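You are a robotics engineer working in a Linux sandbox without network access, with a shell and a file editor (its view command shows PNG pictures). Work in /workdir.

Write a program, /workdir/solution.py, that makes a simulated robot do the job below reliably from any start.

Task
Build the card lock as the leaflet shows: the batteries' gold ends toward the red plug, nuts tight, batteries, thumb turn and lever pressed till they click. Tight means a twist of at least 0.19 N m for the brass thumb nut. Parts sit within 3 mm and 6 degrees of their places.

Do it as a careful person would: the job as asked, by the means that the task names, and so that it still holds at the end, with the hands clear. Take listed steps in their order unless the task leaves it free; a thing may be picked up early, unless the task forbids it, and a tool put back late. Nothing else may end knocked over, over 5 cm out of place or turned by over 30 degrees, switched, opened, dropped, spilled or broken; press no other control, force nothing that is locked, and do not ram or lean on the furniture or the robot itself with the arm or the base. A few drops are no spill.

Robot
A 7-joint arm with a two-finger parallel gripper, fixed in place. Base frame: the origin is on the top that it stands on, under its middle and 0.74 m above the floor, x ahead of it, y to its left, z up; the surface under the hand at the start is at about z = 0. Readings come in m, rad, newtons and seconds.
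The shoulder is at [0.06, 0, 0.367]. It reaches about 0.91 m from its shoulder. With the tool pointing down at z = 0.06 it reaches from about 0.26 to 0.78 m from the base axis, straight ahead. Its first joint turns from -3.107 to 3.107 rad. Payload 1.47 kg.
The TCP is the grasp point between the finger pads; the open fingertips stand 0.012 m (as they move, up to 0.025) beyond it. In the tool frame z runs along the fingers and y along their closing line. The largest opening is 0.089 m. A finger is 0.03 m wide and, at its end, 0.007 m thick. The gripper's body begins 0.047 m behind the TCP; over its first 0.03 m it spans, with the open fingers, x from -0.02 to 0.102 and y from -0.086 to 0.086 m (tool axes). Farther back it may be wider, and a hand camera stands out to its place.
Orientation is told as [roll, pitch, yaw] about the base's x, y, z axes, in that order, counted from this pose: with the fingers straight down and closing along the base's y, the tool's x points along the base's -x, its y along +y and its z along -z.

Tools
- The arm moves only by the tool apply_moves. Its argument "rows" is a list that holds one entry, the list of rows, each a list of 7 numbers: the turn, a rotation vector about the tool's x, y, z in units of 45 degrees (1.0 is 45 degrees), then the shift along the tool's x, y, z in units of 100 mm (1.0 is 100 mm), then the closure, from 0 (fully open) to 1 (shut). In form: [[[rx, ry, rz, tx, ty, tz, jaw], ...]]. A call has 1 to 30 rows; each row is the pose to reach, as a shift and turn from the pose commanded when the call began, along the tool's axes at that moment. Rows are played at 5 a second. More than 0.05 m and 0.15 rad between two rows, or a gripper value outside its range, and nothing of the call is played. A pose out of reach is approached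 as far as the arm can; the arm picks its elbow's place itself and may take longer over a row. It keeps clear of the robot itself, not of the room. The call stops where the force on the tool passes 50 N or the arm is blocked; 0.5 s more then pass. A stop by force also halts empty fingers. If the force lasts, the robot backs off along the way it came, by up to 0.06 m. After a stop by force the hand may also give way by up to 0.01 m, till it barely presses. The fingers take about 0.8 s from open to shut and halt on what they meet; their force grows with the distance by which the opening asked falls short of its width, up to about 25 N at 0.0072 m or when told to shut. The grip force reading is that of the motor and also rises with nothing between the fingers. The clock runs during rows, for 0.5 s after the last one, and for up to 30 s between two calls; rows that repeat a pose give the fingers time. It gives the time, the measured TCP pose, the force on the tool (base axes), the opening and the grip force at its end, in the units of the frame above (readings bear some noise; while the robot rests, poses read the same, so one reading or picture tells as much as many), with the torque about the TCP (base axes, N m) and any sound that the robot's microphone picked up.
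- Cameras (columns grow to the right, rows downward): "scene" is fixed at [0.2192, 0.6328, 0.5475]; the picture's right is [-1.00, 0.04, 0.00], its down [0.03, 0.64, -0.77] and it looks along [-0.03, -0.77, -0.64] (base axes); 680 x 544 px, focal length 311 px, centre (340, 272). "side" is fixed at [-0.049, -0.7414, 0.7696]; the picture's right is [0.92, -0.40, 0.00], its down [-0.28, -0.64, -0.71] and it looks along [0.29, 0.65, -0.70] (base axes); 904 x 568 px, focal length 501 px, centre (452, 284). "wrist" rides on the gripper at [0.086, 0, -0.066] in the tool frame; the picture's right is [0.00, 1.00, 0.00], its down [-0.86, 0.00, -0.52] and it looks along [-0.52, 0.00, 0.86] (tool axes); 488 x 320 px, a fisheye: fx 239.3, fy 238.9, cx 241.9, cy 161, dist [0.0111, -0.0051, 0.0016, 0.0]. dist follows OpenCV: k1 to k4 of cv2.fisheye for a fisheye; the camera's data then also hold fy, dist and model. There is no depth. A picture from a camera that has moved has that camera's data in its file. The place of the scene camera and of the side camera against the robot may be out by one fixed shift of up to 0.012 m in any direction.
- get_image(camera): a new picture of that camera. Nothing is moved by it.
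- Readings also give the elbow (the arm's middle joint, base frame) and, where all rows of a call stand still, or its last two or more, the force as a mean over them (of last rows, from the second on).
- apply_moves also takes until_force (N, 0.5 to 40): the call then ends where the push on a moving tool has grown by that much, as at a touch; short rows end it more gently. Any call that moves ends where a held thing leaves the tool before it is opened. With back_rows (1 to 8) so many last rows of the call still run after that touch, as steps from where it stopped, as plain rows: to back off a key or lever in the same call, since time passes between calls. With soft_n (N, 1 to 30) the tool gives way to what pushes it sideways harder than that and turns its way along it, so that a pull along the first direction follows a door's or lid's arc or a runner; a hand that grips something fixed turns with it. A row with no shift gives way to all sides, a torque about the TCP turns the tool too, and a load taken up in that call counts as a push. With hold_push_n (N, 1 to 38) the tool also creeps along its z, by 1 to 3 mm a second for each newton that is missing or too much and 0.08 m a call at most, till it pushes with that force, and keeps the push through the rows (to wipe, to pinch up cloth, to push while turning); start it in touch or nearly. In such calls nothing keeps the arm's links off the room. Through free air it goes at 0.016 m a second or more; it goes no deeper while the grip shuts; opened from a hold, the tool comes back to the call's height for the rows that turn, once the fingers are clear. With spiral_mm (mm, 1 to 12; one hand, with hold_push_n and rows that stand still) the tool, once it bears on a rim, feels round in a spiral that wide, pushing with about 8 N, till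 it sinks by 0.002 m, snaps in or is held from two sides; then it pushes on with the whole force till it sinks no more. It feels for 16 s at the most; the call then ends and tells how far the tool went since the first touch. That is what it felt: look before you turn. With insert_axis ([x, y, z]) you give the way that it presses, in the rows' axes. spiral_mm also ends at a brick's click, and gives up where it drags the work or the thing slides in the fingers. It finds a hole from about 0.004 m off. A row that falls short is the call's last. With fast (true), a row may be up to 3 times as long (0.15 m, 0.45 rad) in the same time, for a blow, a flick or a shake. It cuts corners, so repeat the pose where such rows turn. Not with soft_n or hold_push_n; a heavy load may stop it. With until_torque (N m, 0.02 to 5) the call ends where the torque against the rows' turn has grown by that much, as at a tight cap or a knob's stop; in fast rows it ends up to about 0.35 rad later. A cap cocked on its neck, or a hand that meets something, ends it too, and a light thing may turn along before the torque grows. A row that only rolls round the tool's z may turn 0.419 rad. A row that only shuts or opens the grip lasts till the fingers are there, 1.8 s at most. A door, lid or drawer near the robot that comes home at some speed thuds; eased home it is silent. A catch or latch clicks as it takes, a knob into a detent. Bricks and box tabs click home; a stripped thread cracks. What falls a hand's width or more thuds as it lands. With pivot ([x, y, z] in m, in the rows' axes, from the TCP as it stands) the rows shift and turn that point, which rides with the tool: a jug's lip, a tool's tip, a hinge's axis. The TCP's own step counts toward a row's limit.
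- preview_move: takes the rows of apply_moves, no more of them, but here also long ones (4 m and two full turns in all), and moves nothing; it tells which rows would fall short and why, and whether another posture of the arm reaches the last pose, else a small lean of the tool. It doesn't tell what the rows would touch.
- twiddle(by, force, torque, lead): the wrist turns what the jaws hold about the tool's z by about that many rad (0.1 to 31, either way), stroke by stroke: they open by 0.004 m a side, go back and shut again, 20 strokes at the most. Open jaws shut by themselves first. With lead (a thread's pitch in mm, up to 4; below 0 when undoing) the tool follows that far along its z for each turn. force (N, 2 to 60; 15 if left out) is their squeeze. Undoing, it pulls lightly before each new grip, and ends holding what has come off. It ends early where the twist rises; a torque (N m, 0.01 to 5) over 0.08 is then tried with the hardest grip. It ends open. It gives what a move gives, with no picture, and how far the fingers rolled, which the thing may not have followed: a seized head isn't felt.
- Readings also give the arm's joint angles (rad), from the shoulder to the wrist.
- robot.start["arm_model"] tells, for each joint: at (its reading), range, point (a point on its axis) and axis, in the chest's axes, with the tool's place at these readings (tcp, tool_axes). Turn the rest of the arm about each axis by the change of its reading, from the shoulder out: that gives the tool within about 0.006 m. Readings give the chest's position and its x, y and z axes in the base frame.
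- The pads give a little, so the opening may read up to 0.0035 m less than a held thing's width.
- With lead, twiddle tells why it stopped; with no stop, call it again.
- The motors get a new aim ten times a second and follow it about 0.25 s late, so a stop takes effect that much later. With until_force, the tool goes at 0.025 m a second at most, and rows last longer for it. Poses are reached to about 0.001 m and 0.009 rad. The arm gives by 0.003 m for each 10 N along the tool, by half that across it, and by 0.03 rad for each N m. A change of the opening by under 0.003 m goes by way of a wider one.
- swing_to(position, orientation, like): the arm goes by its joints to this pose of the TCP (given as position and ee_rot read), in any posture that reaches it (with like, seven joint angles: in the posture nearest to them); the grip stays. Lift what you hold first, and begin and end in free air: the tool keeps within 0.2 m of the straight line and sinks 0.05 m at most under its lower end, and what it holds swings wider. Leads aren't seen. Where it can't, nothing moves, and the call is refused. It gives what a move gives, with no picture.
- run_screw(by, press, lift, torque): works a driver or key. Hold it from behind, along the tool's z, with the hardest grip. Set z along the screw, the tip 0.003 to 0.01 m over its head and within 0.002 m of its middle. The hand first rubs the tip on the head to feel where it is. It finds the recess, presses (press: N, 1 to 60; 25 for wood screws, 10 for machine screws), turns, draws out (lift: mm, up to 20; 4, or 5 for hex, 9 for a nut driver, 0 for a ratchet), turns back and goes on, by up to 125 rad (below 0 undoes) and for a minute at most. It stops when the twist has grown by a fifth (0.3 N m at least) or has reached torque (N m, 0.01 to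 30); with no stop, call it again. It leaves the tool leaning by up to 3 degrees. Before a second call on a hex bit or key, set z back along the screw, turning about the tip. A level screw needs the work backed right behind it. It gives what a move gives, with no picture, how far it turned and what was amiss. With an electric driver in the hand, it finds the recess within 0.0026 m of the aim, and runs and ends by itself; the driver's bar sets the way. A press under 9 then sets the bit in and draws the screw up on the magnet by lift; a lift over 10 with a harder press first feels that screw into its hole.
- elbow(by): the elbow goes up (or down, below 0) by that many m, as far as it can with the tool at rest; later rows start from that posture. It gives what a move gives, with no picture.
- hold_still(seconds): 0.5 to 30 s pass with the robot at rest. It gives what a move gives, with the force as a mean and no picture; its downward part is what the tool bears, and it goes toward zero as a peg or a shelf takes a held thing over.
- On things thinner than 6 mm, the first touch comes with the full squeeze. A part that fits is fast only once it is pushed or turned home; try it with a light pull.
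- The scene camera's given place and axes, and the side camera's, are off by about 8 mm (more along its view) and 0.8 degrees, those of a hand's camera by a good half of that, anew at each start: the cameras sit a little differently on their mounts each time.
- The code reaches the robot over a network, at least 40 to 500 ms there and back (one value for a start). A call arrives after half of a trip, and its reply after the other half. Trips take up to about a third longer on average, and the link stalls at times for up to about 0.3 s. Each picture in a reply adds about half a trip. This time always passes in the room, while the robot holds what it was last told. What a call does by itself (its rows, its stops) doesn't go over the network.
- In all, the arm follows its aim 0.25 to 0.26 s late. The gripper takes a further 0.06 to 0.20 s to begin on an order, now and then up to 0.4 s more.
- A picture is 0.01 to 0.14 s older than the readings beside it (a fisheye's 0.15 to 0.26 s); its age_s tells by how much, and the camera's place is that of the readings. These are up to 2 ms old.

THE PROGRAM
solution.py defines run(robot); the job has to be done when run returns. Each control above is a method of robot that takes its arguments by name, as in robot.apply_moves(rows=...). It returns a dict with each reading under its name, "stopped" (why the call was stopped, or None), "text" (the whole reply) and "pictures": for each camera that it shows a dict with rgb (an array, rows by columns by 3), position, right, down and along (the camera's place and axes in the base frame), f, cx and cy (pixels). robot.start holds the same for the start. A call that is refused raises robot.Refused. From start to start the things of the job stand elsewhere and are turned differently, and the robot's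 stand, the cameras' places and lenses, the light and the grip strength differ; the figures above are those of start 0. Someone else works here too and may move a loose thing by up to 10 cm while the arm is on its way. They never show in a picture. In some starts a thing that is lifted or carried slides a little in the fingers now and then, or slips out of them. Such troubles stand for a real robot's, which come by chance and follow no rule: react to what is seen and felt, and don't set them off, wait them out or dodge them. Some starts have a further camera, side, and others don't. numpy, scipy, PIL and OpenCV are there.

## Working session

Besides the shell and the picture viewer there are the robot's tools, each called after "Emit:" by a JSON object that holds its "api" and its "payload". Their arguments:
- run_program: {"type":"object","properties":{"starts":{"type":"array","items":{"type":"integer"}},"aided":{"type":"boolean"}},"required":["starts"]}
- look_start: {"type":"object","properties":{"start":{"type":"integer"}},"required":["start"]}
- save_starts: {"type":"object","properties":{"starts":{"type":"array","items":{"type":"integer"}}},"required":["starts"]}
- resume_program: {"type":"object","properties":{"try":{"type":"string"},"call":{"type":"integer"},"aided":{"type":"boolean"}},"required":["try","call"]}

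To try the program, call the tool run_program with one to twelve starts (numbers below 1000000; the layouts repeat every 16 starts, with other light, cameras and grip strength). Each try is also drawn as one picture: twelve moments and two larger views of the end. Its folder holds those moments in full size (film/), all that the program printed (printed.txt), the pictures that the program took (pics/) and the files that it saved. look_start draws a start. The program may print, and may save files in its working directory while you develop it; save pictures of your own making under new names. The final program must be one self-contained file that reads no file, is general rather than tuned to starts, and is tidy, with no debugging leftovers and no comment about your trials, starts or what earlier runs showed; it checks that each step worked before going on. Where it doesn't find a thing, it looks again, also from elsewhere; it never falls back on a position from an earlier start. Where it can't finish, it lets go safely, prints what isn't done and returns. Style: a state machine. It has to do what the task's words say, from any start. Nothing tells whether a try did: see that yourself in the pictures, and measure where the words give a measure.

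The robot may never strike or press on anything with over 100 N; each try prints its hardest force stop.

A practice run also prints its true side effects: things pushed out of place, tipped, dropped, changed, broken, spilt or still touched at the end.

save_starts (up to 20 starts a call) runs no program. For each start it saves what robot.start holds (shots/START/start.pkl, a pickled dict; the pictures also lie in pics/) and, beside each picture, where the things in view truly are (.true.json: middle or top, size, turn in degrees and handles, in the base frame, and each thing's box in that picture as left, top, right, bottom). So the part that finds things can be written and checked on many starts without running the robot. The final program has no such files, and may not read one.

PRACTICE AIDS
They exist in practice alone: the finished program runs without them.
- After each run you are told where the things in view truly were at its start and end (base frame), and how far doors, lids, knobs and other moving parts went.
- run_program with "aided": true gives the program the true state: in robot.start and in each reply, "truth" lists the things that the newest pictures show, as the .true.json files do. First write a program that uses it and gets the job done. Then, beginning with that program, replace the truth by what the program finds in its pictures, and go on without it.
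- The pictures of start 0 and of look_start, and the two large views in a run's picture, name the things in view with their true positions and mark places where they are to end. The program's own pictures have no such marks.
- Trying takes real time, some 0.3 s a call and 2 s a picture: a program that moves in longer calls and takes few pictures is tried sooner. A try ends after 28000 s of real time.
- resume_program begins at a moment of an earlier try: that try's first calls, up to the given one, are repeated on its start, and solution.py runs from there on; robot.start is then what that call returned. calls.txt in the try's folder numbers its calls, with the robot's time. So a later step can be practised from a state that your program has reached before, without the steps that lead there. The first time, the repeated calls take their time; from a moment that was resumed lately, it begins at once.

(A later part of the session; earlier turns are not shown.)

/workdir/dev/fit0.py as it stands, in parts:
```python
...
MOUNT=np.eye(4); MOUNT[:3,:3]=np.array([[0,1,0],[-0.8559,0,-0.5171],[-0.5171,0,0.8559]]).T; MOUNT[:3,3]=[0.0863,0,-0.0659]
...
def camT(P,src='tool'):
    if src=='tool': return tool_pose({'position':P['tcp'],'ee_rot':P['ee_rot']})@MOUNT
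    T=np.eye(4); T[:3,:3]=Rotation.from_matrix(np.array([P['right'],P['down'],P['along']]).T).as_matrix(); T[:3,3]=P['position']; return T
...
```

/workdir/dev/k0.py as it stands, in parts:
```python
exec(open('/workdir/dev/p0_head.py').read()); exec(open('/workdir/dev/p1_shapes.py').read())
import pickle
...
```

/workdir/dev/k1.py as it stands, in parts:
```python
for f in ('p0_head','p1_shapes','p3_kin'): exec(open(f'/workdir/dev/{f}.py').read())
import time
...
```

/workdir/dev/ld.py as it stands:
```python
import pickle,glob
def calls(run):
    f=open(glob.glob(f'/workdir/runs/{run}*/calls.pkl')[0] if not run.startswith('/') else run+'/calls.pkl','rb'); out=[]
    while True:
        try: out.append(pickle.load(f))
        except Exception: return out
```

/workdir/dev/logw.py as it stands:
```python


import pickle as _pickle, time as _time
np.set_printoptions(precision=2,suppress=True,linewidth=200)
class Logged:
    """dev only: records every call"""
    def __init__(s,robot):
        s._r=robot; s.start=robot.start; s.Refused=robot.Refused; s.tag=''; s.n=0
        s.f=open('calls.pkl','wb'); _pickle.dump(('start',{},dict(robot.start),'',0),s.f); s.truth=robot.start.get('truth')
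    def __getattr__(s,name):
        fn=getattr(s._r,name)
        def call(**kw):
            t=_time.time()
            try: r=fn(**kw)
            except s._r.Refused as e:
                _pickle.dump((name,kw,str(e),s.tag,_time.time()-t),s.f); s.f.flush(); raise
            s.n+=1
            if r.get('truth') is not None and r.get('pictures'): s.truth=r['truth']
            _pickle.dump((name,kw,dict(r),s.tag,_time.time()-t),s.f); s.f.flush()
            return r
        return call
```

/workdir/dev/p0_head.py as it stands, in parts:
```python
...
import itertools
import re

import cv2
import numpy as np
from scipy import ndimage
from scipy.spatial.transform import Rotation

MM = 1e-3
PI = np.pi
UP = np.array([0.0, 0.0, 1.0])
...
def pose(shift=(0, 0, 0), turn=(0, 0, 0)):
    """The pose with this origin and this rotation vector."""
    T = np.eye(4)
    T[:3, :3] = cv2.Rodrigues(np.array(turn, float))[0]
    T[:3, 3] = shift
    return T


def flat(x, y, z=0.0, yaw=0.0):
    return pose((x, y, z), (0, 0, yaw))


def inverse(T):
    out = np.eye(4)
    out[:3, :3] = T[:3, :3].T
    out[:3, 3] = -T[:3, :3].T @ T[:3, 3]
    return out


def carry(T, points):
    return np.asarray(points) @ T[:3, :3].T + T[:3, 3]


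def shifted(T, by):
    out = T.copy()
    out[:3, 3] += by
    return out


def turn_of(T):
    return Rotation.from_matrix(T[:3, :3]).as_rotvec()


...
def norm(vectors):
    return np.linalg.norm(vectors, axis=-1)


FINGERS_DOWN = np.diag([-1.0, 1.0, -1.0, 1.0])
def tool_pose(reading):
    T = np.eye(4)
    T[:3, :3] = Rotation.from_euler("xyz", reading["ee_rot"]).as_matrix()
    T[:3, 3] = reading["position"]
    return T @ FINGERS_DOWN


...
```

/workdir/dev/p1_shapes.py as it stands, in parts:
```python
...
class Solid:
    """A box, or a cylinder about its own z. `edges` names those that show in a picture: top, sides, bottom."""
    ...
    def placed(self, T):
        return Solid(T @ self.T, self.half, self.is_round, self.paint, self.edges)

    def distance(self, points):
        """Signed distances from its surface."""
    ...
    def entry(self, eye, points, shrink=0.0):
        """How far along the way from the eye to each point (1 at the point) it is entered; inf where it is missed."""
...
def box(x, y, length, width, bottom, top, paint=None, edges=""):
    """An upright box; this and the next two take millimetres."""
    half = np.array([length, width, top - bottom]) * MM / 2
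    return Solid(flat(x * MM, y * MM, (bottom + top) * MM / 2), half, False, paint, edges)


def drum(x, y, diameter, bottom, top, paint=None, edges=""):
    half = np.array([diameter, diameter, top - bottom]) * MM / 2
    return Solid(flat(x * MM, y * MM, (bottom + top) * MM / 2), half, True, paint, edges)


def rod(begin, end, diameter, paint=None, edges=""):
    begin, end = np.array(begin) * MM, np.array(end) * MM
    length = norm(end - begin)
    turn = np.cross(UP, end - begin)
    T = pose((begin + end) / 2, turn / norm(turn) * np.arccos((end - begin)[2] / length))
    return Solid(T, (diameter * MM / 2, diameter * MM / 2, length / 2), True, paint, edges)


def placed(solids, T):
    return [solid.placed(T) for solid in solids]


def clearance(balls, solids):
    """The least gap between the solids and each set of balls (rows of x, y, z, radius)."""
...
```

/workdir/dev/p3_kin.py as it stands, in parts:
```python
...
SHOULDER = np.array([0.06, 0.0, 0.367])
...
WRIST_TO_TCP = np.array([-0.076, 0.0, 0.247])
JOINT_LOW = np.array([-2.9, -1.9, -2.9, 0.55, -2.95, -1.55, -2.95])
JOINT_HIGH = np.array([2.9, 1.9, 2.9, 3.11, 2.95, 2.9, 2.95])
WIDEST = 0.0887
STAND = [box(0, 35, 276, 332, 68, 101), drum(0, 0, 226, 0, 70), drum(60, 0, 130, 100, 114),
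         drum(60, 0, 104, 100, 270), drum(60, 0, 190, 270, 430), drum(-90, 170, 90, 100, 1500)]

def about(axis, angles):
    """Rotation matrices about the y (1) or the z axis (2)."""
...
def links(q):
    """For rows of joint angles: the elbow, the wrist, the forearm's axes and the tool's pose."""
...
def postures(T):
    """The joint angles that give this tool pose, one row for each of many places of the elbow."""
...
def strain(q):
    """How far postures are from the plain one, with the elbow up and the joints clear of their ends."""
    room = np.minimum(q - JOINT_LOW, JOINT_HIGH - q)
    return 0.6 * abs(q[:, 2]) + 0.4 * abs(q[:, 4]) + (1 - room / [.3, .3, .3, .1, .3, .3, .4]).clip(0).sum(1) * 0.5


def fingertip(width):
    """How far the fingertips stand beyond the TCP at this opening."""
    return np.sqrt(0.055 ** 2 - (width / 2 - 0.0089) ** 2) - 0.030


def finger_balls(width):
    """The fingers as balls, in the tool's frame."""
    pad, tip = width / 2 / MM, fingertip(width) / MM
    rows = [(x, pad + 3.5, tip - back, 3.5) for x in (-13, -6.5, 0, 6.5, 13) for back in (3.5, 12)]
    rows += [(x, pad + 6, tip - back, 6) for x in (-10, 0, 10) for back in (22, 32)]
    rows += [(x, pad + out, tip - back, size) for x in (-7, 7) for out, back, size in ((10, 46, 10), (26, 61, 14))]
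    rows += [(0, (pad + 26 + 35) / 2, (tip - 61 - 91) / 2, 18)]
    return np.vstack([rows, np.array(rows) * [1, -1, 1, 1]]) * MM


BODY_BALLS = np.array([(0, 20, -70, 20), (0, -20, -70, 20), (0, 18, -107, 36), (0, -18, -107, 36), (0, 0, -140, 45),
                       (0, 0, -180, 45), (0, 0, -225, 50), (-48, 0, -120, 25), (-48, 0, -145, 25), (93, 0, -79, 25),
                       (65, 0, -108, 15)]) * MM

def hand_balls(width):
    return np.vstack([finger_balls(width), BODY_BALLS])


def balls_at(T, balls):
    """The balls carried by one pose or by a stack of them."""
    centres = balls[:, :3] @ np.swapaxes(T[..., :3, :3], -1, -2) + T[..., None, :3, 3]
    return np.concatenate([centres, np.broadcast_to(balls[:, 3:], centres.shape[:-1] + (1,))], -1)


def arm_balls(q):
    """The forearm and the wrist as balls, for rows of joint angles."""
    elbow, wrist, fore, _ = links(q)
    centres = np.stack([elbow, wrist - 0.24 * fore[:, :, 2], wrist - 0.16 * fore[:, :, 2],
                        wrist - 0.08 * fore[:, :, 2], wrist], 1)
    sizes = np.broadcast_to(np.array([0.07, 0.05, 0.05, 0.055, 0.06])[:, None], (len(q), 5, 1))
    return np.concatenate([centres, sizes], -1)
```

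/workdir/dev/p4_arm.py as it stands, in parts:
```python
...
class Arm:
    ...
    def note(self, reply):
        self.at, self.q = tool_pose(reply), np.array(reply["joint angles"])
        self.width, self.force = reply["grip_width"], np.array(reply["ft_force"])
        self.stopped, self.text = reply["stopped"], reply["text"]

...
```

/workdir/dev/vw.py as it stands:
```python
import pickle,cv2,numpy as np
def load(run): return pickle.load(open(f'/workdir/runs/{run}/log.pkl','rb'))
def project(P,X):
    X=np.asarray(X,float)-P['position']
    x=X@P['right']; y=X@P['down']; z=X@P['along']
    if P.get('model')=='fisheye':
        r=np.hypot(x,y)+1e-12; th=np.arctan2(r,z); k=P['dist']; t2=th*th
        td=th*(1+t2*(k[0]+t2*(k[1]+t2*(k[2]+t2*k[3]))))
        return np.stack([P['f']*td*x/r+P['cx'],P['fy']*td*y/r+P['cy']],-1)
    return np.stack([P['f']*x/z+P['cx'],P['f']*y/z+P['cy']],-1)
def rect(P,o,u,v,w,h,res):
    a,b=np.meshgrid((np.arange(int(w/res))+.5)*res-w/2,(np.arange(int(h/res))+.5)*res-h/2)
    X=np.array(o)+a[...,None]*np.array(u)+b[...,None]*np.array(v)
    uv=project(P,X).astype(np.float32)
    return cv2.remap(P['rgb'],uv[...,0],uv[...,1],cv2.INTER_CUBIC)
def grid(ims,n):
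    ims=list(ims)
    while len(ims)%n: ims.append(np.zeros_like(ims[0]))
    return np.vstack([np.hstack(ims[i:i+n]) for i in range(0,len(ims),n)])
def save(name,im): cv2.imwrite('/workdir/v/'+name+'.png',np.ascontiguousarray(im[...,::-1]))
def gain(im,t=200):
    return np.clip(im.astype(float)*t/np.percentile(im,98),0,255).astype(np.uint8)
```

```bash
cd /workdir/dev && cat > k2.py <<'EOF'
for f in ('p0_head','p1_shapes','p3_kin'): exec(open(f'/workdir/dev/{f}.py').read())
from ld import *
np.set_printoptions(precision=2,suppress=True,linewidth=200)
C=calls('009'); K='out of reach, approached as far as the arm can'
rows=[]
for c in C:
    if c[3] and c[3][0]=='push' and not c[2]['stopped']:
        r=c[2]; q=np.array([r['joint angles']]); T=tool_pose(r); hb=balls_at(T,hand_balls(0.03)); ab=arm_balls(q)[0]
        al=np.vstack([hb,ab]); D=np.array([s.distance(al[:,:3])-al[:,3] for s in STAND]); i,j=np.unravel_index(D.argmin(),D.shape)
        why=r.get(K,'')
        rows.append((D.min()*1e3,c[3][1],i,j-len(hb)+len(BODY_BALLS),q[0],T[:3,3]*1e3,why[why.find(':')+1:why.find(';')]))
for r in sorted(rows,key=lambda r:(r[2],r[3],r[0])): print(round(r[0]),*r[1:])
# orientation readings vs FK
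for c in C[1:40]:
    if isinstance(c[2],dict):
        r=c[2]; T=tool_pose(r); F=links(np.array([r['joint angles']]))[3][0]
        print(r['ee_rot'],(F[:3,3]-T[:3,3])*1e3,turn_of(F@inverse(T))*1e3)
EOF
python3 k2.py
```

```text
1 30 0 -42 [-0.43 -0.13 -0.48  2.89 -0.08  0.87 -0.77] [ 161.4 -125.2  119.8]  the arm would meet the robot's body
1 60 0 -42 [ 0.23  0.02 -1.16  2.78 -3.08 -0.36  3.05] [ 164.8 -131.6  119. ]  the arm would meet the robot's body
2 58 0 -42 [ 0.1   0.02 -1.03  2.78 -3.08 -0.36  3.05] [ 165.1 -132.5  118.8]  the arm would meet the robot's body
2 21 0 -42 [ 0.23  0.02 -1.16  2.78 -3.08 -0.37  3.06] [ 165.5 -132.2  119.6]  the arm would meet the robot's body
3 19 0 -42 [ 0.17  0.02 -1.11  2.77 -3.08 -0.37  3.05] [ 165.8 -133.   119.8]  the arm would meet the robot's body
3 49 0 -42 [ 0.21  0.02 -1.14  2.77 -3.08 -0.36  3.06] [ 165.9 -134.1  119.6]  joint 5, 7 at its end (1 is at the shoulder)
5 64 0 -42 [-1.79  0.02  0.93  2.77  3.08 -0.36 -3.05] [ 167.4 -134.4  119.6]  the arm would meet the robot's body
5 14 0 -42 [-1.77  0.02  0.9   2.77  3.08 -0.36 -3.05] [ 166.8 -135.4  119.2]  joint 5, 7 at its end (1 is at the shoulder)
5 9 0 -42 [-1.83  0.02  0.95  2.77  3.08 -0.36 -3.05] [ 167.  -135.7  119.3]  the arm would meet the robot's body
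5 20 0 -42 [-1.93  0.02  1.05  2.77  3.08 -0.36 -3.06] [ 167.9 -134.9  119.5]  the arm would meet the robot's body
2 41 0 -40 [-0.26  0.6  -0.77  2.4  -2.69 -0.87  2.6 ] [ 166.1 -133.1  119.9]  the arm would meet the robot's body
2 35 0 -40 [-1.31 -0.09  0.42  2.86  0.05  0.87 -0.04] [ 166.7 -134.3  119.3]  the arm would meet the robot's body
2 7 0 -34 [-0.   -0.15 -0.94  2.86 -0.17  0.88  0.97] [ 165.8 -133.1  119.4]  the arm would meet the robot's body
-1 11 0 -26 [-1.22  0.17 -0.26  2.78 -2.94 -0.2  -1.85] [  88.8 -166.1   80.2]  the arm would meet the robot's body
-3 10 0 -25 [-0.31  0.68  0.4   2.55  2.7  -0.51 -1.78] [162.2  -0.7  44.7]  the arm would meet the robot's body
2 17 0 -25 [-1.41  0.13  0.01  3.01  0.    0.26  1.57] [  90.7 -178.1   50.2]  the arm would meet the robot's body
10 57 0 -25 [-1.36  0.34 -0.16  2.67 -2.78 -0.14 -2.03] [  94.4 -197.    50.5]  the arm would meet the robot's body
11 62 0 -22 [-1.36  0.43  0.06  2.64  2.86 -0.07 -1.2 ] [  93.9 -197.4   29.5]  the arm would meet the robot's body
2 29 0 -21 [ 0.04  0.02 -0.04  3.05  0.    0.58 -0.84] [170.4   0.1  70.9]  the arm would meet the robot's body
2 50 0 -21 [ 0.17  0.02 -0.07  3.04  0.    0.58 -0.84] [170.6  11.3  70.7]  the arm would meet the robot's body
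4 33 0 -21 [-1.84  0.02  0.97  2.77  3.08 -0.36  1.66] [ 166.9 -133.9  118.9]  joint 5 at its end (1 is at the shoulder)
4 45 0 -21 [-1.82  0.02  0.96  2.77  3.08 -0.37  1.66] [ 167.5 -134.4  119.8]  the arm would meet the robot's body
12 2 0 -20 [ 0.66  0.39 -0.76  2.81 -2.5  -0.37  2.31] [169.9  11.1  70.2]  the arm would meet the robot's body
13 61 0 -13 [ 0.02  0.04  0.08  3.01 -0.01  0.59 -1.57] [180.1  12.4  70. ]  the arm would meet the robot's body
-2 12 0 -5 [-1.6   0.14  0.33  2.84  2.88 -0.18 -2.77] [  85.6 -149.7   79.8]  the arm would meet the robot's body
-5 65 0 -4 [-1.24  0.23 -0.13  2.86  0.07  0.56 -0.89] [  87.1 -156.9   49.6]  the arm would meet the robot's body
1 48 0 -4 [-1.15  0.37 -0.03  2.79  2.68  0.02 -2.46] [  87.9 -159.3   30.5]  the arm would meet the robot's body
1 44 0 -4 [-1.71  0.37  0.05  2.8  -2.59  0.03  2.33] [  87.3 -159.9   29.9]  the arm would meet the robot's body
10 0 0 -2 [-1.42  0.35  0.13  2.66  2.84 -0.14  1.96] [  94.1 -196.5   49.4]  the arm would meet the robot's body
-29 1 4 6 [ 2.17  0.33 -2.45  3.01 -2.64 -0.44  1.52] [176.4   0.2 129.5]  the arm would meet the robot's body
-17 31 4 6 [ 0.07  0.13  0.17  2.91  2.9  -0.1   2.67] [188.2  12.7  70.4]  the arm would meet the robot's body
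-16 69 4 6 [-0.01  0.14  0.05  2.9   3.07 -0.1   2.42] [189.   -0.1  70.5]  the arm would meet the robot's body
-16 15 4 6 [ 0.01  0.13  0.3   2.93  2.74 -0.1  -1.69] [188.   12.5  70.2]  the arm would meet the robot's body
-16 66 4 6 [ 0.01  0.13  0.24  2.92  2.85 -0.1   2.73] [188.7  12.8  70.4]  the arm would meet the robot's body
-13 52 4 6 [ 0.17  0.28 -0.02  2.88  2.88  0.01  2.72] [191.6  -0.7  44.3]  the arm would meet the robot's body
-12 24 4 6 [ 1.43  0.02 -1.35  2.9  -3.08 -0.25  3.07] [189.5  13.7  99.1]  the arm would meet the robot's body
-9 59 4 6 [ 0.67  0.02 -0.61  2.89 -3.08 -0.24 -2.4 ] [194.4  13.7  98.3]  joint 5 at its end (1 is at the shoulder)
-8 42 4 6 [ 0.87  0.01 -0.91  2.89 -3.08 -0.25  3.04] [195.4  -0.2  99.2]  joint 5 at its end (1 is at the shoulder)
-6 38 4 6 [ 0.38  0.27 -0.04  2.88  2.71  0.01 -2.47] [198.9  13.8  44.8]  the arm would meet the robot's body
-5 39 4 6 [ 0.37  0.27 -0.02  2.88  2.67  0.01 -2.42] [199.3  14.1  44.7]  the arm would meet the robot's body
-3 4 4 6 [-0.57  0.02  0.61  2.87  3.08 -0.25 -3.05] [201.6   0.7  99.5]  joint 5 at its end (1 is at the shoulder)
-1 53 4 6 [-0.12  0.28  0.01  2.85 -2.75 -0.    0.96] [204.9  14.4  45.5]  the arm would meet the robot's body
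3 18 4 6 [ 0.2   0.17 -0.25  2.85 -2.82 -0.13 -2.04] [207.5  14.8  70.5]  the arm would meet the robot's body
3 28 4 6 [-0.04  0.17  0.07  2.84  3.07 -0.13  1.68] [208.4   0.3  70.4]  the arm would meet the robot's body
3 27 4 6 [-0.02  0.16  0.28  2.86  2.79 -0.13 -1.06] [207.8  14.4  71.5]  the arm would meet the robot's body
4 8 4 6 [-0.48  0.04  0.62  2.85  3.05 -0.26 -1.44] [209.   15.6 100.1]  the arm would meet the robot's body
5 37 4 6 [ 0.41  0.04 -0.44  2.85 -3.07 -0.26 -1.67] [209.8   1.4 100. ]  the arm would meet the robot's body
14 47 4 6 [-2.02  0.16  2.17  2.83  2.82 -0.41  2.02] [219.4   0.4 130.6]  the arm would meet the robot's body
3 16 4 7 [-0.49  0.09  0.63  2.77  3.06 -0.55 -2.19] [172.8  11.9 130.3]  the arm would meet the robot's body
-30 22 4 8 [ 2.21  0.29 -2.36  2.96 -2.65 -0.44  2.42] [187.7  12.8 130.4]  the arm would meet the robot's body
-8 6 4 8 [-1.94  0.14  2.16  2.83  2.86 -0.41 -2.76] [218.9  15.6 129.7]  the arm would meet the robot's body
8 46 4 8 [-1.72  0.03  0.85  2.76  3.08 -0.36 -3.05] [ 169.9 -137.8  119.4]  the arm would meet the robot's body
10 25 4 8 [-1.95  0.15  2.19  2.84  2.83 -0.41 -1.86] [216.3  16.  128.9]  the arm would meet the robot's body
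21 5 4 8 [-1.91  0.12  2.02  2.8   2.88 -0.41 -1.94] [227.6   0.2 129.6]  the arm would meet the robot's body
-27 55 4 14 [ 0.74 -1.35 -1.35  3.16 -1.18  1.53  0.74] [175.7   1.1 129.4]  the arm would meet the robot's body
-26 51 4 14 [ 0.85 -1.38 -1.36  3.16 -1.19  1.55  0.75] [174.8  12.8 130.3]  the arm would meet the robot's body
-20 26 4 14 [-0.95 -0.36  0.07  3.08  0.04  0.67  0.81] [ 165.2 -131.6  120. ]  the arm would meet the robot's body
-18 40 4 14 [-0.95 -0.35  0.06  3.08  0.04  0.66 -0.03] [ 166.5 -134.2  119.6]  the arm would meet the robot's body
-18 67 4 14 [ 0.16 -0.38 -0.07  3.08 -0.03  0.95  0.03] [165.5  11.  130. ]  the arm would meet the robot's body
-17 13 4 14 [-0.93 -0.34  0.04  3.07  0.02  0.67 -0.02] [ 166.  -133.8  119.9]  the arm would meet the robot's body
-17 36 4 14 [-0.24 -0.39  0.3   3.07  0.14  0.95 -0.1 ] [166.1  -0.3 129.7]  the arm would meet the robot's body
-16 63 4 14 [-0.84 -0.34 -0.09  3.07 -0.05  0.66 -1.54] [ 167.4 -135.8  120.2]  the arm would meet the robot's body
-6 56 4 14 [ 0.29 -0.34 -0.35  3.03 -0.14  0.94 -1.46] [178.3   1.  129.6]  the arm would meet the robot's body
-5 68 4 14 [-0.06 -0.17  0.18  3.05  0.05  0.76 -1.61] [173.2  11.4  99.8]  the arm would meet the robot's body
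-28 32 4 15 [ 1.05 -0.54 -1.56  3.16 -1.26  0.7   0.72] [170.6  10.9  71. ]  the arm would meet the robot's body
-28 34 4 15 [ 0.96 -0.52 -1.57  3.16 -1.25  0.68  0.71] [170.6   0.   70. ]  the arm would meet the robot's body
-20 43 4 15 [-1.38  0.09 -0.01  3.11  0.03  0.19 -0.02] [  85.2 -145.7   49.2]  the arm would meet the robot's body
-10 23 4 15 [-0.06  0.17  0.05  3.07 -0.04  0.41  0.03] [153.3  -0.1  45.9]  the arm would meet the robot's body
[0.0, 0.0, 0.0] [-0.56 -0.3   0.02] [-0.92  0.12 -1.68]
[0.003, 0.0, 3.14] [-0.15  0.15 -0.44] [-0.69  0.41 -0.72]
[-0.002, 0.0, -2.972] [ 0.13 -0.1  -0.16] [-0.8  -1.26 -0.35]
[0.0, 0.003, -2.967] [ 0.13 -0.1  -0.11] [-0.85 -0.23 -3.34]
[0.002, 0.002, -2.967] [ 0.01 -0.18 -0.19] [0.74 0.38 0.32]
[0.002, 0.002, -2.967] [-0.1  -0.59 -0.24] [ 0.54  0.02 -1.85]
[0.002, 0.002, -2.967] [ 0.06 -0.17 -0.02] [-0.32  0.88 -0.58]
[0.002, 0.0, -2.3] [-0.41 -0.13 -0.27] [0.14 0.88 0.37]
[0.002, 0.0, -2.302] [0.65 0.22 0.09] [ 1.14 -1.    1.35]
[0.002, 0.0, -2.3] [-0.61  0.26 -0.15] [1.08 1.53 1.55]
[0.002, 0.0, -2.3] [-0.04  0.44 -0.22] [0.79 0.68 0.67]
[0.002, 0.0, -2.3] [-0.27 -0.24 -0.27] [ 0.37  0.24 -0.15]
[0.002, -0.251, -3.042] [ 0.19  0.37 -0.  ] [ 0.85 -0.1   0.37]
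[0.002, -0.251, -3.041] [-0.11 -0.28  0.06] [ 0.26 -0.07  0.19]
[0.002, -0.251, -3.041] [0.63 0.26 0.18] [ 0.75 -0.84 -0.86]
[0.002, -0.251, -3.041] [ 0.08 -0.15 -0.13] [ 0.88 -1.15 -1.  ]
[-0.487, 0.208, 0.93] [-0.02 -0.11  0.27] [-0.55  0.39  0.78]
[-0.375, 0.286, 0.922] [-0.06 -0.43 -0.14] [-1.2  -0.03 -0.65]
[-0.394, 0.266, 0.848] [ 0.89 -0.18  0.27] [-0.27 -2.57  1.44]
[0.002, -0.002, 0.169] [-0.13  0.54 -0.38] [ 0.43  0.27 -0.87]
[0.0, -0.002, 0.169] [-0.27 -0.07 -0.05] [-0.77  0.63 -1.15]
[-0.002, 0.003, -3.14] [-0.49  0.12 -0.27] [ 0.47  1.51 -0.04]
[-0.003, -0.005, -3.142] [-0.83 -0.48 -0.23] [-0.6   1.43 -0.42]
[0.001, -0.003, 3.141] [-0.56 -0.18 -0.16] [-0.6   0.62 -0.41]
[-0.002, -0.002, -3.142] [-0.56 -0.47 -0.17] [-1.57  1.54 -0.22]
[0.0, -0.002, 3.141] [ 0.3  -0.54 -0.15] [-0.97 -1.88 -0.36]
[0.0, -0.002, 2.297] [-0.6  -0.08 -0.41] [-1.24  0.87  0.66]
[0.002, -0.003, 2.298] [-0.5  -0.3  -0.34] [0.6  0.49 2.45]
[0.0, -0.002, 2.3] [ 0.07 -0.54 -0.09] [-1.39 -0.26  0.01]
[0.0, -0.002, 2.3] [ 0.17 -0.54 -0.09] [-1.39 -0.26 -0.99]
[-0.003, 0.002, -3.04] [ 0.07 -0.68 -0.3 ] [-2.13 -0.62 -0.12]
[-0.002, -0.003, -3.04] [-0.08  0.41 -0.2 ] [ 0.75 -0.01 -1.21]
[-0.002, -0.004, -3.042] [ 0.03 -0.3   0.11] [-0.71 -0.53  0.54]
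[-0.002, -0.003, -3.04] [-0.53 -0.51  0.08] [-2.26  1.23 -1.55]
[0.386, -0.325, 1.339] [-0.06  0.36 -0.22] [-0.08  1.34 -0.19]
[0.387, -0.325, 1.339] [ 0.23  0.63 -0.12] [1.24 0.13 2.42]
[0.386, -0.325, 1.339] [-0.06  0.24 -0.07] [-0.68 -0.36 -1.16]
[0.386, -0.325, 1.339] [ 0.54 -0.01  0.01] [-0.28 -1.43 -0.56]
[0.384, -0.325, 1.338] [0.01 0.28 0.25] [-0.84  0.86  0.81]
```

```bash
cd /workdir/dev && cat > k3.py <<'EOF'
from fit0 import *
exec(open('p1_shapes.py').read()); exec(open('p3_kin.py').read())
np.set_printoptions(precision=2,suppress=True,linewidth=200)
L=load('007_start16')
print({k:(v if k not in('rgb','truth') else '') for k,v in L[0].items()})
D=[]
for P in L:
    Tt=tool_pose({'position':P['tcp'],'ee_rot':P['ee_rot']}); C=camT(P,'pic')
    M=inverse(Tt@MOUNT)@C; W=C@inverse(Tt@MOUNT)
    D.append(np.r_[M[:3,3],turn_of(M),C[:3,3]-(Tt@MOUNT)[:3,3],turn_of(W)]*1e3)
D=np.array(D); print(D.mean(0),D.std(0)); print(D[:14])
from ld import *
C=calls('009')
for i,c in enumerate(C):
    if c[0]=='swing_to' and isinstance(c[2],dict) and c[2]['stopped']:
        a=np.array(C[i-1][2]['joint angles']); b=np.array(c[1]['like']); m=np.array(c[2]['joint angles']); print(a,b,m,(m-a)/(b-a))
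EOF
python3 k3.py; sed -n 1,400p /workdir/start0/pics/000_wrist.json | tr -d '\n ' | cut -c1-700
```

```text
{'position': array([ 0.37, -0.41,  0.18]), 'right': array([-0.66,  0.75,  0.  ]), 'down': array([0.64, 0.56, 0.52]), 'along': array([ 0.39,  0.34, -0.86]), 'f': 239.3, 'cx': 241.9, 'cy': 161.0, 'fy': 238.9, 'dist': array([ 0.01, -0.01,  0.  ,  0.  ]), 'model': 'fisheye', 'age_s': 0.235, 'rgb': '', 'tcp': [0.4321, -0.3578, 0.1183], 'ee_rot': [0.0, 0.0, 0.721], 'tag': 'lever handle', 'truth': '', 'joints': [-0.752, 0.48, -0.014, 2.056, 0.01, 0.606, 1.646]}
[-0.08 -0.13  0.11 -0.06  0.13 -0.68 -0.47  0.55 -0.17  1.37 -0.16  0.63] [0.56 0.43 0.35 1.1  1.03 0.84 0.21 0.21 0.16 0.56 0.61 0.7 ]
[[ 0.46  0.03  0.02 -1.08  1.28 -0.33 -0.28  0.37  0.    1.41 -0.2   0.94]
 [ 0.71 -0.34 -0.07 -1.01  0.3   0.19 -0.69  0.33 -0.16  0.93 -0.53  0.04]
 [-0.18  0.5   0.33  0.   -1.78 -1.28 -0.26  0.56 -0.03  1.45 -1.64  0.17]
 [ 0.25  0.33  0.34 -1.01 -0.75 -1.78 -0.5   0.19 -0.05  1.89 -0.62  0.9 ]
 [-0.76 -0.51  0.07  1.07  0.66 -1.33 -0.21  0.84 -0.33  0.81 -0.73  1.48]
 [-0.86  0.01 -0.15  2.06  0.68 -0.63 -0.5   0.7   0.12  1.27 -1.63  0.93]
 [ 0.42 -0.23 -0.11 -0.51  1.79  0.32 -0.37  0.32 -0.03  1.77  0.08  0.66]
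 [ 0.83 -0.57 -0.25 -0.03  1.22  0.98 -0.84  0.59 -0.17  1.49  0.49  0.03]
 [ 0.02  0.45  0.47 -0.91  1.13 -1.33 -0.22  0.58 -0.17  0.77  0.57  1.73]
 [ 0.44  0.36  0.61 -1.32 -0.28 -0.09 -0.64  0.49 -0.24  1.33  0.18 -0.11]
 [-0.78 -0.11 -0.1  -0.42 -0.25 -1.63 -0.12  0.79  0.03  0.86  0.74  1.27]
 [-0.84 -0.05  0.43  0.05  0.37 -1.36 -0.49  0.71 -0.36  0.57  0.14  1.28]
 [ 0.91 -0.66  0.04 -0.49 -0.02 -0.   -0.7   0.81 -0.37  0.06 -0.48 -0.01]
 [ 0.69 -0.29 -0.27  0.15  1.49  1.06 -0.51  0.61  0.03  1.77  0.46  0.14]]
[ 0.82  0.51 -0.88  2.35 -2.64 -0.79  2.58] [-2.44  0.12  1.12  2.57  2.93 -0.53 -1.31] [-1.47  0.5   0.77  2.89  0.61 -0.78  0.72] [0.7  0.02 0.82 2.4  0.58 0.01 0.48]
[-1.47  0.5   0.77  2.89  0.61 -0.78  0.72] [-1.55  0.25  0.22  2.64  2.93 -0.26 -1.31] [-1.47  0.46  0.76  2.85  0.84 -0.7   0.51] [0.04 0.15 0.02 0.19 0.1  0.15 0.11]
[ 0.63  0.27 -0.62  2.42 -2.83 -0.52  1.22] [-0.2   0.77  0.26  2.19  2.89 -0.72 -1.31] [-0.39  0.52  0.23  2.58 -0.42 -0.04  0.93] [ 1.23  0.51  0.96 -0.71  0.42 -2.39  0.11]
{"position":[0.3031,0.2507,0.4484],"right":[0.0012,1.0,0.0012],"down":[0.8552,-0.0016,0.5183],"along":[0.5183,0.0004,-0.8552],"f":239.3,"cx":241.9,"cy":161.0,"fy":238.9,"dist":[0.0111,-0.0051,0.0016,0.0],"model":"fisheye","age_s":0.224}
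```

```bash
cd /workdir/dev
python3 - <<'EOF'
s=open('p3_kin.py').read()
s=s.replace("JOINT_LOW = np.array([-2.9, -1.9, -2.9, 0.55, -2.95, -1.55, -2.95])","JOINT_LOW = np.array([-2.9, -1.5, -2.9, 0.6, -2.98, -1.2, -2.95])")
s=s.replace("JOINT_HIGH = np.array([2.9, 1.9, 2.9, 3.11, 2.95, 2.9, 2.95])","JOINT_HIGH = np.array([2.9, 1.9, 2.9, 3.1, 2.98, 2.0, 2.95])")
s=s.replace("drum(60, 0, 190, 270, 430)","drum(60, 0, 140, 270, 430)")
s=s.replace("(65, 0, -108, 15)]) * MM","(65, 0, -108, 15), (0, 46, -145, 38), (0, -46, -145, 38)]) * MM")
s=s.replace("(26, 61, 14))]","(26, 61, 16))]").replace("/ 2, 18)]","/ 2, 21)]")
s+='''

def gaps(q, balls, solids):
    """For rows of joint angles: the least gap to the robot's own body, and that to the solids."""
    moving = np.concatenate([balls_at(links(q)[3], balls), arm_balls(q)], 1)
    housing = SHOULDER + 0.05 * about(2, q[:, 0])[:, :, 1]
    own = (norm(moving[..., :3] - housing[:, None]) - moving[..., 3]).min(1) - 0.06
    return np.minimum(own, clearance(moving, STAND)), clearance(moving, solids)


def best_posture(T, balls, solids, near=None, margin=0.004):
    """The easiest posture for this pose (or the nearest to a given one) that keeps clear, and its cost."""
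    q = postures(T)
    if len(q):
        costs = strain(q) if near is None else norm(q - near) + 0.3 * strain(q)
        order = np.argsort(costs)
        for batch in (order[:6], order[6::3]):
            if len(batch):
                own, _ = gaps(q[batch], balls, [])
                good = (own > margin) & (clearance(arm_balls(q[batch]), solids) > 0.015)
                if good.any():
                    return q[batch[good.argmax()]], costs[batch[good.argmax()]]
    return None, np.inf


def sweep_is_clear(a, b, balls, solids, margin):
    """Whether the straight way in joint space keeps clear; close to its ends it may be as tight as they are."""
    count = int(norm((b - a) * [1, 1, 0.7, 0.8, 0.4, 0.5, 0.3]) / 0.03) + 3
    share = np.linspace(0, 1, count)
    q = a + share[:, None] * (b - a)
    own, other = gaps(q, balls, solids)
    eased = 0.002 * np.arange(count)
    for gap, wanted in ((own, 0.01), (other, margin)):
        if (gap < np.minimum(wanted, np.minimum(gap[0] + eased, gap[-1] + eased[::-1]) - 0.004)).any():
            return False
    return bool((links(q)[3][:, 2, 2] < -0.35).all())


def route(start, goal, balls, solids, margin=0.022):
    """Postures that lead from start to goal on clear straight ways, or None."""
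    if sweep_is_clear(start, goal, balls, solids, margin):
        return [goal]
    ends = links(np.array([start, goal]))[3]
    nodes = [start, goal]

    def add(T, near):
        q, _ = best_posture(T, balls, solids, near, 0.012)
        if q is not None and gaps(q[None], balls, solids)[1][0] > margin:
            nodes.append(q)

    for q, T in zip((start, goal), ends):
        out = (T[:3, 3] - SHOULDER) * [1, 1, 0]
        for rise in (0.0, 0.04, 0.09, 0.16, 0.26):
            for radius in {norm(out), np.clip(norm(out), 0.25, 0.55), 0.33}:
                add(shifted(T, rise * UP + out * (radius / norm(out) - 1)), q)
    for share in (0.25, 0.5, 0.75):
        T = links((start + share * (goal - start))[None])[3][0]
        for height in (0.16, 0.25, 0.35):
            add(shifted(T, (height - T[2, 3]) * UP), start + share * (goal - start))
    for azimuth, height, roll in itertools.product((-1.0, 0.0, 1.0), (0.2, 0.33), (-2, 0, 2)):
        add(flat(0.06, 0, height, azimuth) @ flat(0.33, 0, 0, PI + roll) @ FINGERS_DOWN, None)
    nodes = np.array(nodes)
    lengths = norm((nodes[:, None] - nodes) * [1, 1.5, 0.7, 1.5, 0.4, 0.5, 0.2]) + 0.25
    checked = set()
    for _ in range(400):
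        total, before = dijkstra(lengths, indices=1, return_predecessors=True)
        if not np.isfinite(total[0]):
            break
        path = [0]
        while path[-1] != 1:
            path.append(before[path[-1]])
        for i, j in zip(path, path[1:]):
            if (i, j) not in checked and not sweep_is_clear(nodes[i], nodes[j], balls, solids, margin):
                lengths[i, j] = lengths[j, i] = np.inf
                break
            checked.add((i, j))
        else:
            return list(nodes[path[1:]])
    return None
'''
open('p3_kin.py','w').write(s)
s=open('p0_head.py').read()
s=s.replace("from scipy.spatial.transform","from scipy.sparse.csgraph import dijkstra\nfrom scipy.spatial.transform")
s=s.replace("import re\n","import re\nfrom collections import namedtuple\n")
open('p0_head.py','w').write(s)
EOF
cat > p1_parts.py <<'EOF'


# ---------------------------------------------------------------- the things of the job
# Each kind is drawn in its own frame, in mm, with z = 0 at its underside. Once fitted, a part's axes are the lock's:
# x runs from the battery end to the hub end, y to the side that the lever points to.

Grip = namedtuple("Grip", "x y yaw width tips gap cost", defaults=(6, 0.0))
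Grip.__doc__ = "Where the fingers take a part: at yaw 0 they close along its y; tips is their height, gap their room."


class Kind:
    """A sort of thing: what it looks like, the room it takes, how often its shape repeats in a turn, its grips."""

    def __init__(self, name, looks, hull, repeats=1, grips=(), count=1):
        self.name, self.looks, self.hull, self.repeats, self.grips, self.count = name, looks, hull, repeats, grips, count


class Thing:
    def __init__(self, kind, T):
        self.kind, self.T = kind, T

    def hull(self):
        return placed(self.kind.hull, self.T)


def pair(size):
    return (-size, size)


def all_round(width, tips):
    return [Grip(0, 0, yaw, width, tips) for yaw in np.arange(12) * PI / 12]


STANDOFFS = ((-3, -17), (-3, 17), (19, 17))
BASE = Kind(
    "lock base",
    [box(0, 0, 360, 100, 0, 45, "wood"), box(0, 0, 312.4, 60.4, 45, 47, "plate", "t"),
     drum(100, 0, 22, 47, 58, "brass", "t"), box(100, 0, 8.4, 8.4, 58, 58, "dark", "t"), box(50, 0, 7, 4, 47, 86)]
    + [drum(x, 0, 9.6, 47, 70.5) for x in pair(143)] + [drum(x, 0, 5.8, 70.5, 89) for x in pair(143)],
    [box(0, 0, 360, 100, 0, 45), box(0, 0, 410, 30, 0, 6), box(0, 0, 312, 60, 45, 47), drum(100, 0, 22, 47, 58),
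     box(50, 0, 7, 4, 47, 86), box(50, 0, 33, 27, 47, 52)]
    + [drum(x, 0, 9.6, 47, 70.5) for x in pair(143)] + [drum(x, 0, 5.8, 70.5, 89) for x in pair(143)]
    + [drum(x, y, 3, 47, 59) for x, y in STANDOFFS] + [drum(x, 0, 4, 47, 56) for x in (-116, -60)])
LEAFLET_SLOPE = np.arctan2(265, 193)
LEAFLET = Kind(
    "leaflet", [Solid(pose(turn=(LEAFLET_SLOPE, 0, 0)) @ flat(0, 0.164, -0.001), (0.21, 0.164, 0.001), False, "paper")],
    [Solid(pose(turn=(LEAFLET_SLOPE, 0, 0)) @ flat(0, 0.164, -0.004), (0.214, 0.166, 0.008)),
     box(0, 105, 428, 170, 0, 25), box(0, 150, 428, 90, 0, 140)])
TRAY = Kind("tray", [box(0, 0, 110, 70, 0, 4, "pine", "t")], [box(0, 0, 110, 70, 0, 4)], 2)
BLOCK = Kind(
    "spindle's block",
    [box(0, 0, 35.6, 35.6, 0, 18, "pine", "ts")] + [drum(x, x, 5.4, 18, 19, "steel") for x in pair(12)],
    [box(0, 0, 36, 36, 0, 19)], 4)
MOTOR = Kind(
    "motor unit",
    [box(0, 0, 26, 41.6, 0, 17.7, "white", "ts"), drum(0, 0, 9.2, 17.7, 17.7, "dark", "t")]
    + [drum(0, y, 10.4, 17.7, 18.5, "steel", "t") for y in pair(13.5)],
    [box(0, 0, 26, 42, 0, 18.5)], 2, [Grip(0, 0, 0, 41.6, 5), Grip(0, 0, PI / 2, 26, 7.5, 6, 0.2)])
SPINDLE = Kind(
    "spindle", [box(0, 0, 8, 8, 0, 44, "steel", "s"), box(0, 0, 5, 5, 44, 46, "steel")], [box(0, 0, 8, 8, 0, 46)], 4,
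    [Grip(0, 0, yaw, 8, 24, 10) for yaw in (0, PI / 2)])
CAM = Kind(
    "cam", [drum(0, 0, 31.8, 0, 11, "brass", "ts"), box(0, 0, 8.9, 8.9, 11, 11, "dark", "t")],
    [drum(0, 0, 32, 0, 11)], 4, all_round(31.8, 2.5))
BOARD = Kind(
    "reader board",
    [box(0, 0, 34, 46, 0, 1.6, "green", "t"), box(0, 0, 16, 18, 1.6, 14, "steel", "t"),
     box(10, -17, 10, 8, 1.6, 7, "white", "t")] + [drum(x - 8, y, 4.5, 1.6, 1.6, None, "t") for x, y in STANDOFFS],
    [box(0, 0, 34, 46, 0, 2), box(0, 0, 16, 18, 0, 14), box(10, -17, 10, 8, 0, 7)], 1,
    [Grip(0, 0, PI / 2, 16, 8.5), Grip(0, 0, 0, 18, 8.5, 6, 0.1)])
HOLDER = Kind(
    "battery holder",
    [box(0, 0, 112, 52, 0, 3, "black", "t"), box(49.5, 0, 6, 8.5, 3, 14.8, "red", "t")]
    + [box(x, 0, 2, 52, 3, 16.6, "black", "t") for x in pair(55)]
    + [box(x, y, 5.5, 3, 3, 12, "black") for x in (-45, -9, 9, 45) for y in (-24, -6, 6, 24)],
    [box(0, 0, 112, 52, 0, 3), box(0, 0, 23.5, 52, 0, 13)] + [box(x, 0, 14, 52, 0, 16.6) for x in pair(49)], 1,
    [Grip(0, 0, 0, 52, 1.5), Grip(0, 0, PI / 2, 23.5, 4.5, 5, 0.5)])
BATTERY = Kind(
    "battery", [rod((-25, 0, 7), (11, 0, 7), 14, "blue", "sb"), rod((11, 0, 7), (25, 0, 7), 14, "brass", "st")],
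    [rod((-25, 0, 7), (25, 0, 7), 14)], 1,
    [Grip(0, 0, 0, 14, 4.5)] + [Grip(x, 0, 0, 14, 4.5, 3, 0.6) for x in (0, -12, 12)], 4)
COVER = Kind(
    "cover",
    [box(0, 0, 312, 60, 0, 27, "grey", "t"), box(-60, 0, 89.5, 43.6, 27, 27, "black", "t"),
     drum(50, 0, 8.6, 27, 27, "dark", "t"), drum(100, 0, 12.5, 27, 27, "dark", "t")]
    + [drum(x, 0, 6.9, 27, 27, "dark", "t") for x in pair(143)],
    [box(0, 0, 312, 60, 0, 27)], 1, [Grip(x, 0, 0, 60, 9, 5, abs(x) / 40) for x in (0, -15, 15)])
NUT = Kind(
    "nut", [drum(0, 0, 24.5, 0, 14, "brass", "ts"), drum(0, 0, 5.9, 14, 14, "dark", "t")],
    [drum(0, 0, 24.5, 0, 14)], 24, all_round(24.5, 3), 2)
THUMB_TURN = Kind(
    "thumb turn", [drum(0, 0, 21.7, 0, 15.5, "steel", "ts"), box(0, 0, 8, 31, 15.5, 28, "steel", "t")],
    [drum(0, 0, 22, 0, 15.5), box(0, 0, 9, 32, 15.5, 28.5)], 2, [Grip(0, 0, PI / 2, 9, 16.5, 8)])
LEVER = Kind(
    "lever",
    [drum(0, 0, 24, 0, 38, "steel", "s"), drum(0, 0, 20.3, 38, 40, "steel", "t"),
     rod((0, 12, 31.4), (0, 100, 31.4), 16, "steel", "s"), drum(0, 105, 16, 0, 31.4, "steel")],
    [drum(0, 0, 24, 0, 40), rod((0, 0, 31.4), (0, 113, 31.4), 16), drum(0, 105, 16, 0, 32)], 1,
    [Grip(0, y, PI / 2, 16, 21, 8, abs(y - 40) / 40) for y in (40, 32, 55)])

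Step = namedtuple("Step", "kind seat rise")
Step.__doc__ = "A part, its place on the lock, and how far above that it starts to meet the lock."
STEPS = ([Step(MOTOR, flat(0.05, 0, 0.047), 0.039), Step(SPINDLE, flat(0.1, 0, 0.047), 0.011),
          Step(CAM, flat(0.1, 0, 0.058), 0.035), Step(BOARD, flat(0.008, 0, 0.052), 0.008),
          Step(HOLDER, flat(-0.074, 0, 0.047), 0.009)]
         + [Step(BATTERY, flat(-0.074 + x, y, 0.05), 0.012) for x in pair(0.027) for y in pair(0.015)]
         + [Step(COVER, flat(0, 0, 0.047), 0.046)]
         + [Step(NUT, flat(x, 0, 0.074), 0.015) for x in pair(0.143)]
         + [Step(THUMB_TURN, flat(0.05, 0, 0.074), 0.012), Step(LEVER, flat(0.1, 0, 0.074), 0.019)])
EOF
cat > p3_plan.py <<'EOF'


# ---------------------------------------------------------------- choosing a grasp

BACK_OFF = 0.06
Grasp = namedtuple("Grasp", "hold width opening cost")
Grasp.__doc__ = "`hold` is the tool's pose in the part's frame."


def grasps_of(kind):
    """Every way to take such a part, upright or leaning about the closing line, the plainest first."""
    found = []
    for grip, flip, lean in itertools.product(kind.grips, (0, PI), np.radians([0, 14, -14, 27, -27, 38, -38, 48, -48])):
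        corner = np.sign(lean) * 0.016
        lowest = np.sign(lean) * (0.011 - 0.0115 * abs(lean))
        hold = (flat(grip.x * MM, grip.y * MM, grip.tips * MM, grip.yaw + flip) @ pose((lowest, 0, 0), (0, lean, 0))
                @ flat(-corner, 0, fingertip(grip.width * MM)) @ FINGERS_DOWN)
        cost = grip.cost + (2 + 3 * abs(lean)) * (lean != 0)
        found.append(Grasp(hold, grip.width * MM, min(WIDEST, (grip.width + 2 * grip.gap) * MM), cost))
    return sorted(found, key=lambda grasp: grasp.cost)


def part_balls(kind, hold):
    """A held part as balls, in the tool's frame."""
    rows = []
    for solid in placed(kind.hull, inverse(hold)):
        size = max(solid.half.min(), 0.004)
        ticks = [np.linspace(-1, 1, int(np.ceil(half / size - 1.01)) + 1) * max(half - size, 0) for half in solid.half]
        rows += [(*centre, size * 1.15) for centre in carry(solid.T, list(itertools.product(*ticks)))]
    return np.array(rows)


def backed_off(T, distance=BACK_OFF):
    return T @ flat(0, 0, -distance)


def way_in(T, entry, width, solids):
    """The posture at `entry` from which a straight move reaches T, and its cost; None if that isn't clear."""
    balls = hand_balls(width)
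    stack = np.array([shifted(T, (entry[:3, 3] - T[:3, 3]) * share) for share in (0, 0.15, 0.4, 0.7, 1)])
    fingers = clearance(balls_at(stack, balls[:-len(BODY_BALLS)]), solids).min()
    body = clearance(balls_at(stack, BODY_BALLS), solids).min()
    if fingers < 0.0005 or body < 0.006 or clearance(balls_at(stack, balls), STAND).min() < 0.004:
        return None, np.inf
    q, cost = best_posture(T, balls, solids)
    if q is None:
        return None, np.inf
    first, _ = best_posture(entry, balls, solids, q, 0.008)
    if first is None or abs(first - q)[[1, 3, 4, 5]].max() > 0.8:
        return None, np.inf
    return first, cost + 100 * max(0, 0.004 - fingers) + 30 * max(0, 0.02 - body)


def seats_of(step, lock):
    return [lock @ step.seat @ flat(0, 0, 0, 2 * PI * k / step.kind.repeats) for k in range(step.kind.repeats)]
EOF
cat > tw.py <<'EOF'
for f in ('p0_head','p1_shapes','p1_parts','p3_kin','p3_plan'): exec(open(f'/workdir/dev/{f}.py').read())
import pickle,time
np.set_printoptions(precision=2,suppress=True,linewidth=200)
NAMES={'square spindle':SPINDLE,'brass cam':CAM,'motor unit':MOTOR,'reader board':BOARD,'battery holder':HOLDER,'lock cover':COVER,'blue battery':BATTERY,'brass thumb nut':NUT,'thumb turn':THUMB_TURN,'lever handle':LEVER,'leaflet':LEAFLET}
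OFF={LEVER:flat(0,-0.0505),LEAFLET:flat(0,-0.0965)}
U=pickle.load(open('/workdir/dev/layouts.pkl','rb'))
def layout(i):
    B=U[i][-1][1]; th=[Thing(NAMES[n],B@T@OFF.get(NAMES[n],np.eye(4))) for n,T in U[i][:-1]]
    if not any(t.kind is LEAFLET for t in th): th.append(Thing(LEAFLET,B@flat(0.02,0.2)))
    th+=[Thing(BASE,B),Thing(BLOCK,B@flat(0.26,-0.04))]
    return B,th
EOF
cat > k4.py <<'EOF'
exec(open('/workdir/dev/tw.py').read())
for L in range(16):
    B,th=layout(L); wall=box(0,535,3000,200,-100,1500).placed(B); done=set(); t0=time.time(); out=[]
    for st in STEPS:
        c=[t for t in th if t.kind is st.kind and id(t) not in done]
        if not c: out.append(st.kind.name+' missing'); continue
        p=c[0]; others=[s for t in th if t is not p for s in t.hull()]+[wall]
        if st.kind is BATTERY: oth2=[s for t in th if t is not p and t.kind is not HOLDER for s in t.hull()]+[wall]
        else: oth2=others
        best=(np.inf,None); anyp=(np.inf,None)
        for g in grasps_of(st.kind):
            if g.cost>best[0]: break
            T=p.T@g.hold; q,c1=way_in(T,backed_off(T),g.opening,others)
            if q is None: continue
            lean=np.degrees(np.arccos(-g.hold[2,2]))
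            if g.cost+c1<anyp[0]: anyp=(g.cost+c1,lean,g.width)
            if lean>1 and st.kind in(NUT,): continue
            for S in seats_of(st,B):
                T2=shifted(S@g.hold,UP*(0.008 if st.kind is BATTERY else 0)); q2,c2=way_in(T2,shifted(T2,UP*(st.rise+0.015)),g.width+0.008,oth2)
                if g.cost+c1+c2<best[0]: best=(g.cost+c1+c2,lean,g.width,c1,c2)
        if best[0]>1.6: out.append(f'{st.kind.name[:9]}{(p.T[:2,3]*1e3).round()} '+(f'cost {best[0]:.1f} lean {best[1]:.0f} w{best[2]*1e3:.0f} ({best[3]:.1f},{best[4]:.1f})' if best[1] is not None else f'NO DIRECT; pick {anyp}'))
        p.T=B@st.seat; done.add(id(p))
    print(L,round(time.time()-t0,1),*out,sep='\n   ')
EOF
python3 k4.py
```

```text
0
   3.3
   nut[ 152. -114.] NO DIRECT; pick (np.float64(4.06247621994675), np.float64(26.999999999999996), 0.0245)
1
   7.3
   cam[ 440. -645.] cost 2.8 lean 14 w32 (0.0,0.1)
2
   7.2
   reader bo[ 69. 245.] cost 4.5 lean 27 w16 (0.5,0.6)
   battery h[179.  79.] cost 4.6 lean 27 w24 (0.2,0.5)
   battery[226. 112.] cost 2.3 lean 0 w14 (0.8,1.5)
   battery[151. -58.] NO DIRECT; pick (inf, None)
   nut[222. 257.] cost 1.7 lean 0 w24 (0.0,1.7)
3
   9.4
   battery h[201.  65.] cost 4.3 lean 27 w24 (0.0,0.4)
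   battery[166. 203.] cost 5.8 lean 38 w14 (0.2,1.0)
4
   7.4
   battery h[190.  60.] NO DIRECT; pick (np.float64(4.661433787233934), np.float64(26.999999999999996), 0.0235)
5
   8.7
   battery[151. 237.] cost 5.3 lean 27 w14 (0.3,0.9)
   battery[ 162. -129.] cost 5.3 lean 27 w14 (0.6,0.7)
6
   6.7
   battery h[183.  53.] NO DIRECT; pick (np.float64(1.6454316048252486), np.float64(0.0), 0.0235)
7
   6.7
   battery[172.  -6.] cost 5.7 lean 38 w14 (0.5,0.5)
   nut[ 329. -665.] NO DIRECT; pick (np.float64(2.746264911698546), np.float64(14.0), 0.0245)
8
   7.0
   battery h[253.  74.] cost 4.3 lean 27 w52 (0.5,0.5)
   lever[ 457. -637.] cost 3.0 lean 14 w16 (0.1,0.1)
9
   4.6
   battery h[179. 166.] NO DIRECT; pick (np.float64(3.4605607806084815), np.float64(14.0), 0.0235)
   nut[476. 101.] cost 1.9 lean 0 w24 (0.2,1.7)
10
   5.1
   battery h[163. 142.] cost 4.6 lean 27 w24 (0.3,0.4)
11
   4.7
   spindle[ 236. -110.] cost 1.7 lean 0 w8 (0.7,1.0)
   battery[574. 340.] cost 3.8 lean 14 w14 (0.2,0.8)
   nut[175. -27.] NO DIRECT; pick (np.float64(3.522336416358883), np.float64(26.999999999999996), 0.0245)
12
   4.8
13
   9.5
   battery[785. 144.] cost 3.5 lean 14 w14 (0.1,0.7)
14
   7.1
   motor uni[170. -82.] cost 5.2 lean 48 w26 (0.2,0.2)
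   spindle[ 236. -110.] cost 1.7 lean 0 w8 (0.7,1.0)
15
   7.6
   battery h[192. 144.] cost 4.4 lean 27 w24 (0.1,0.4)
```

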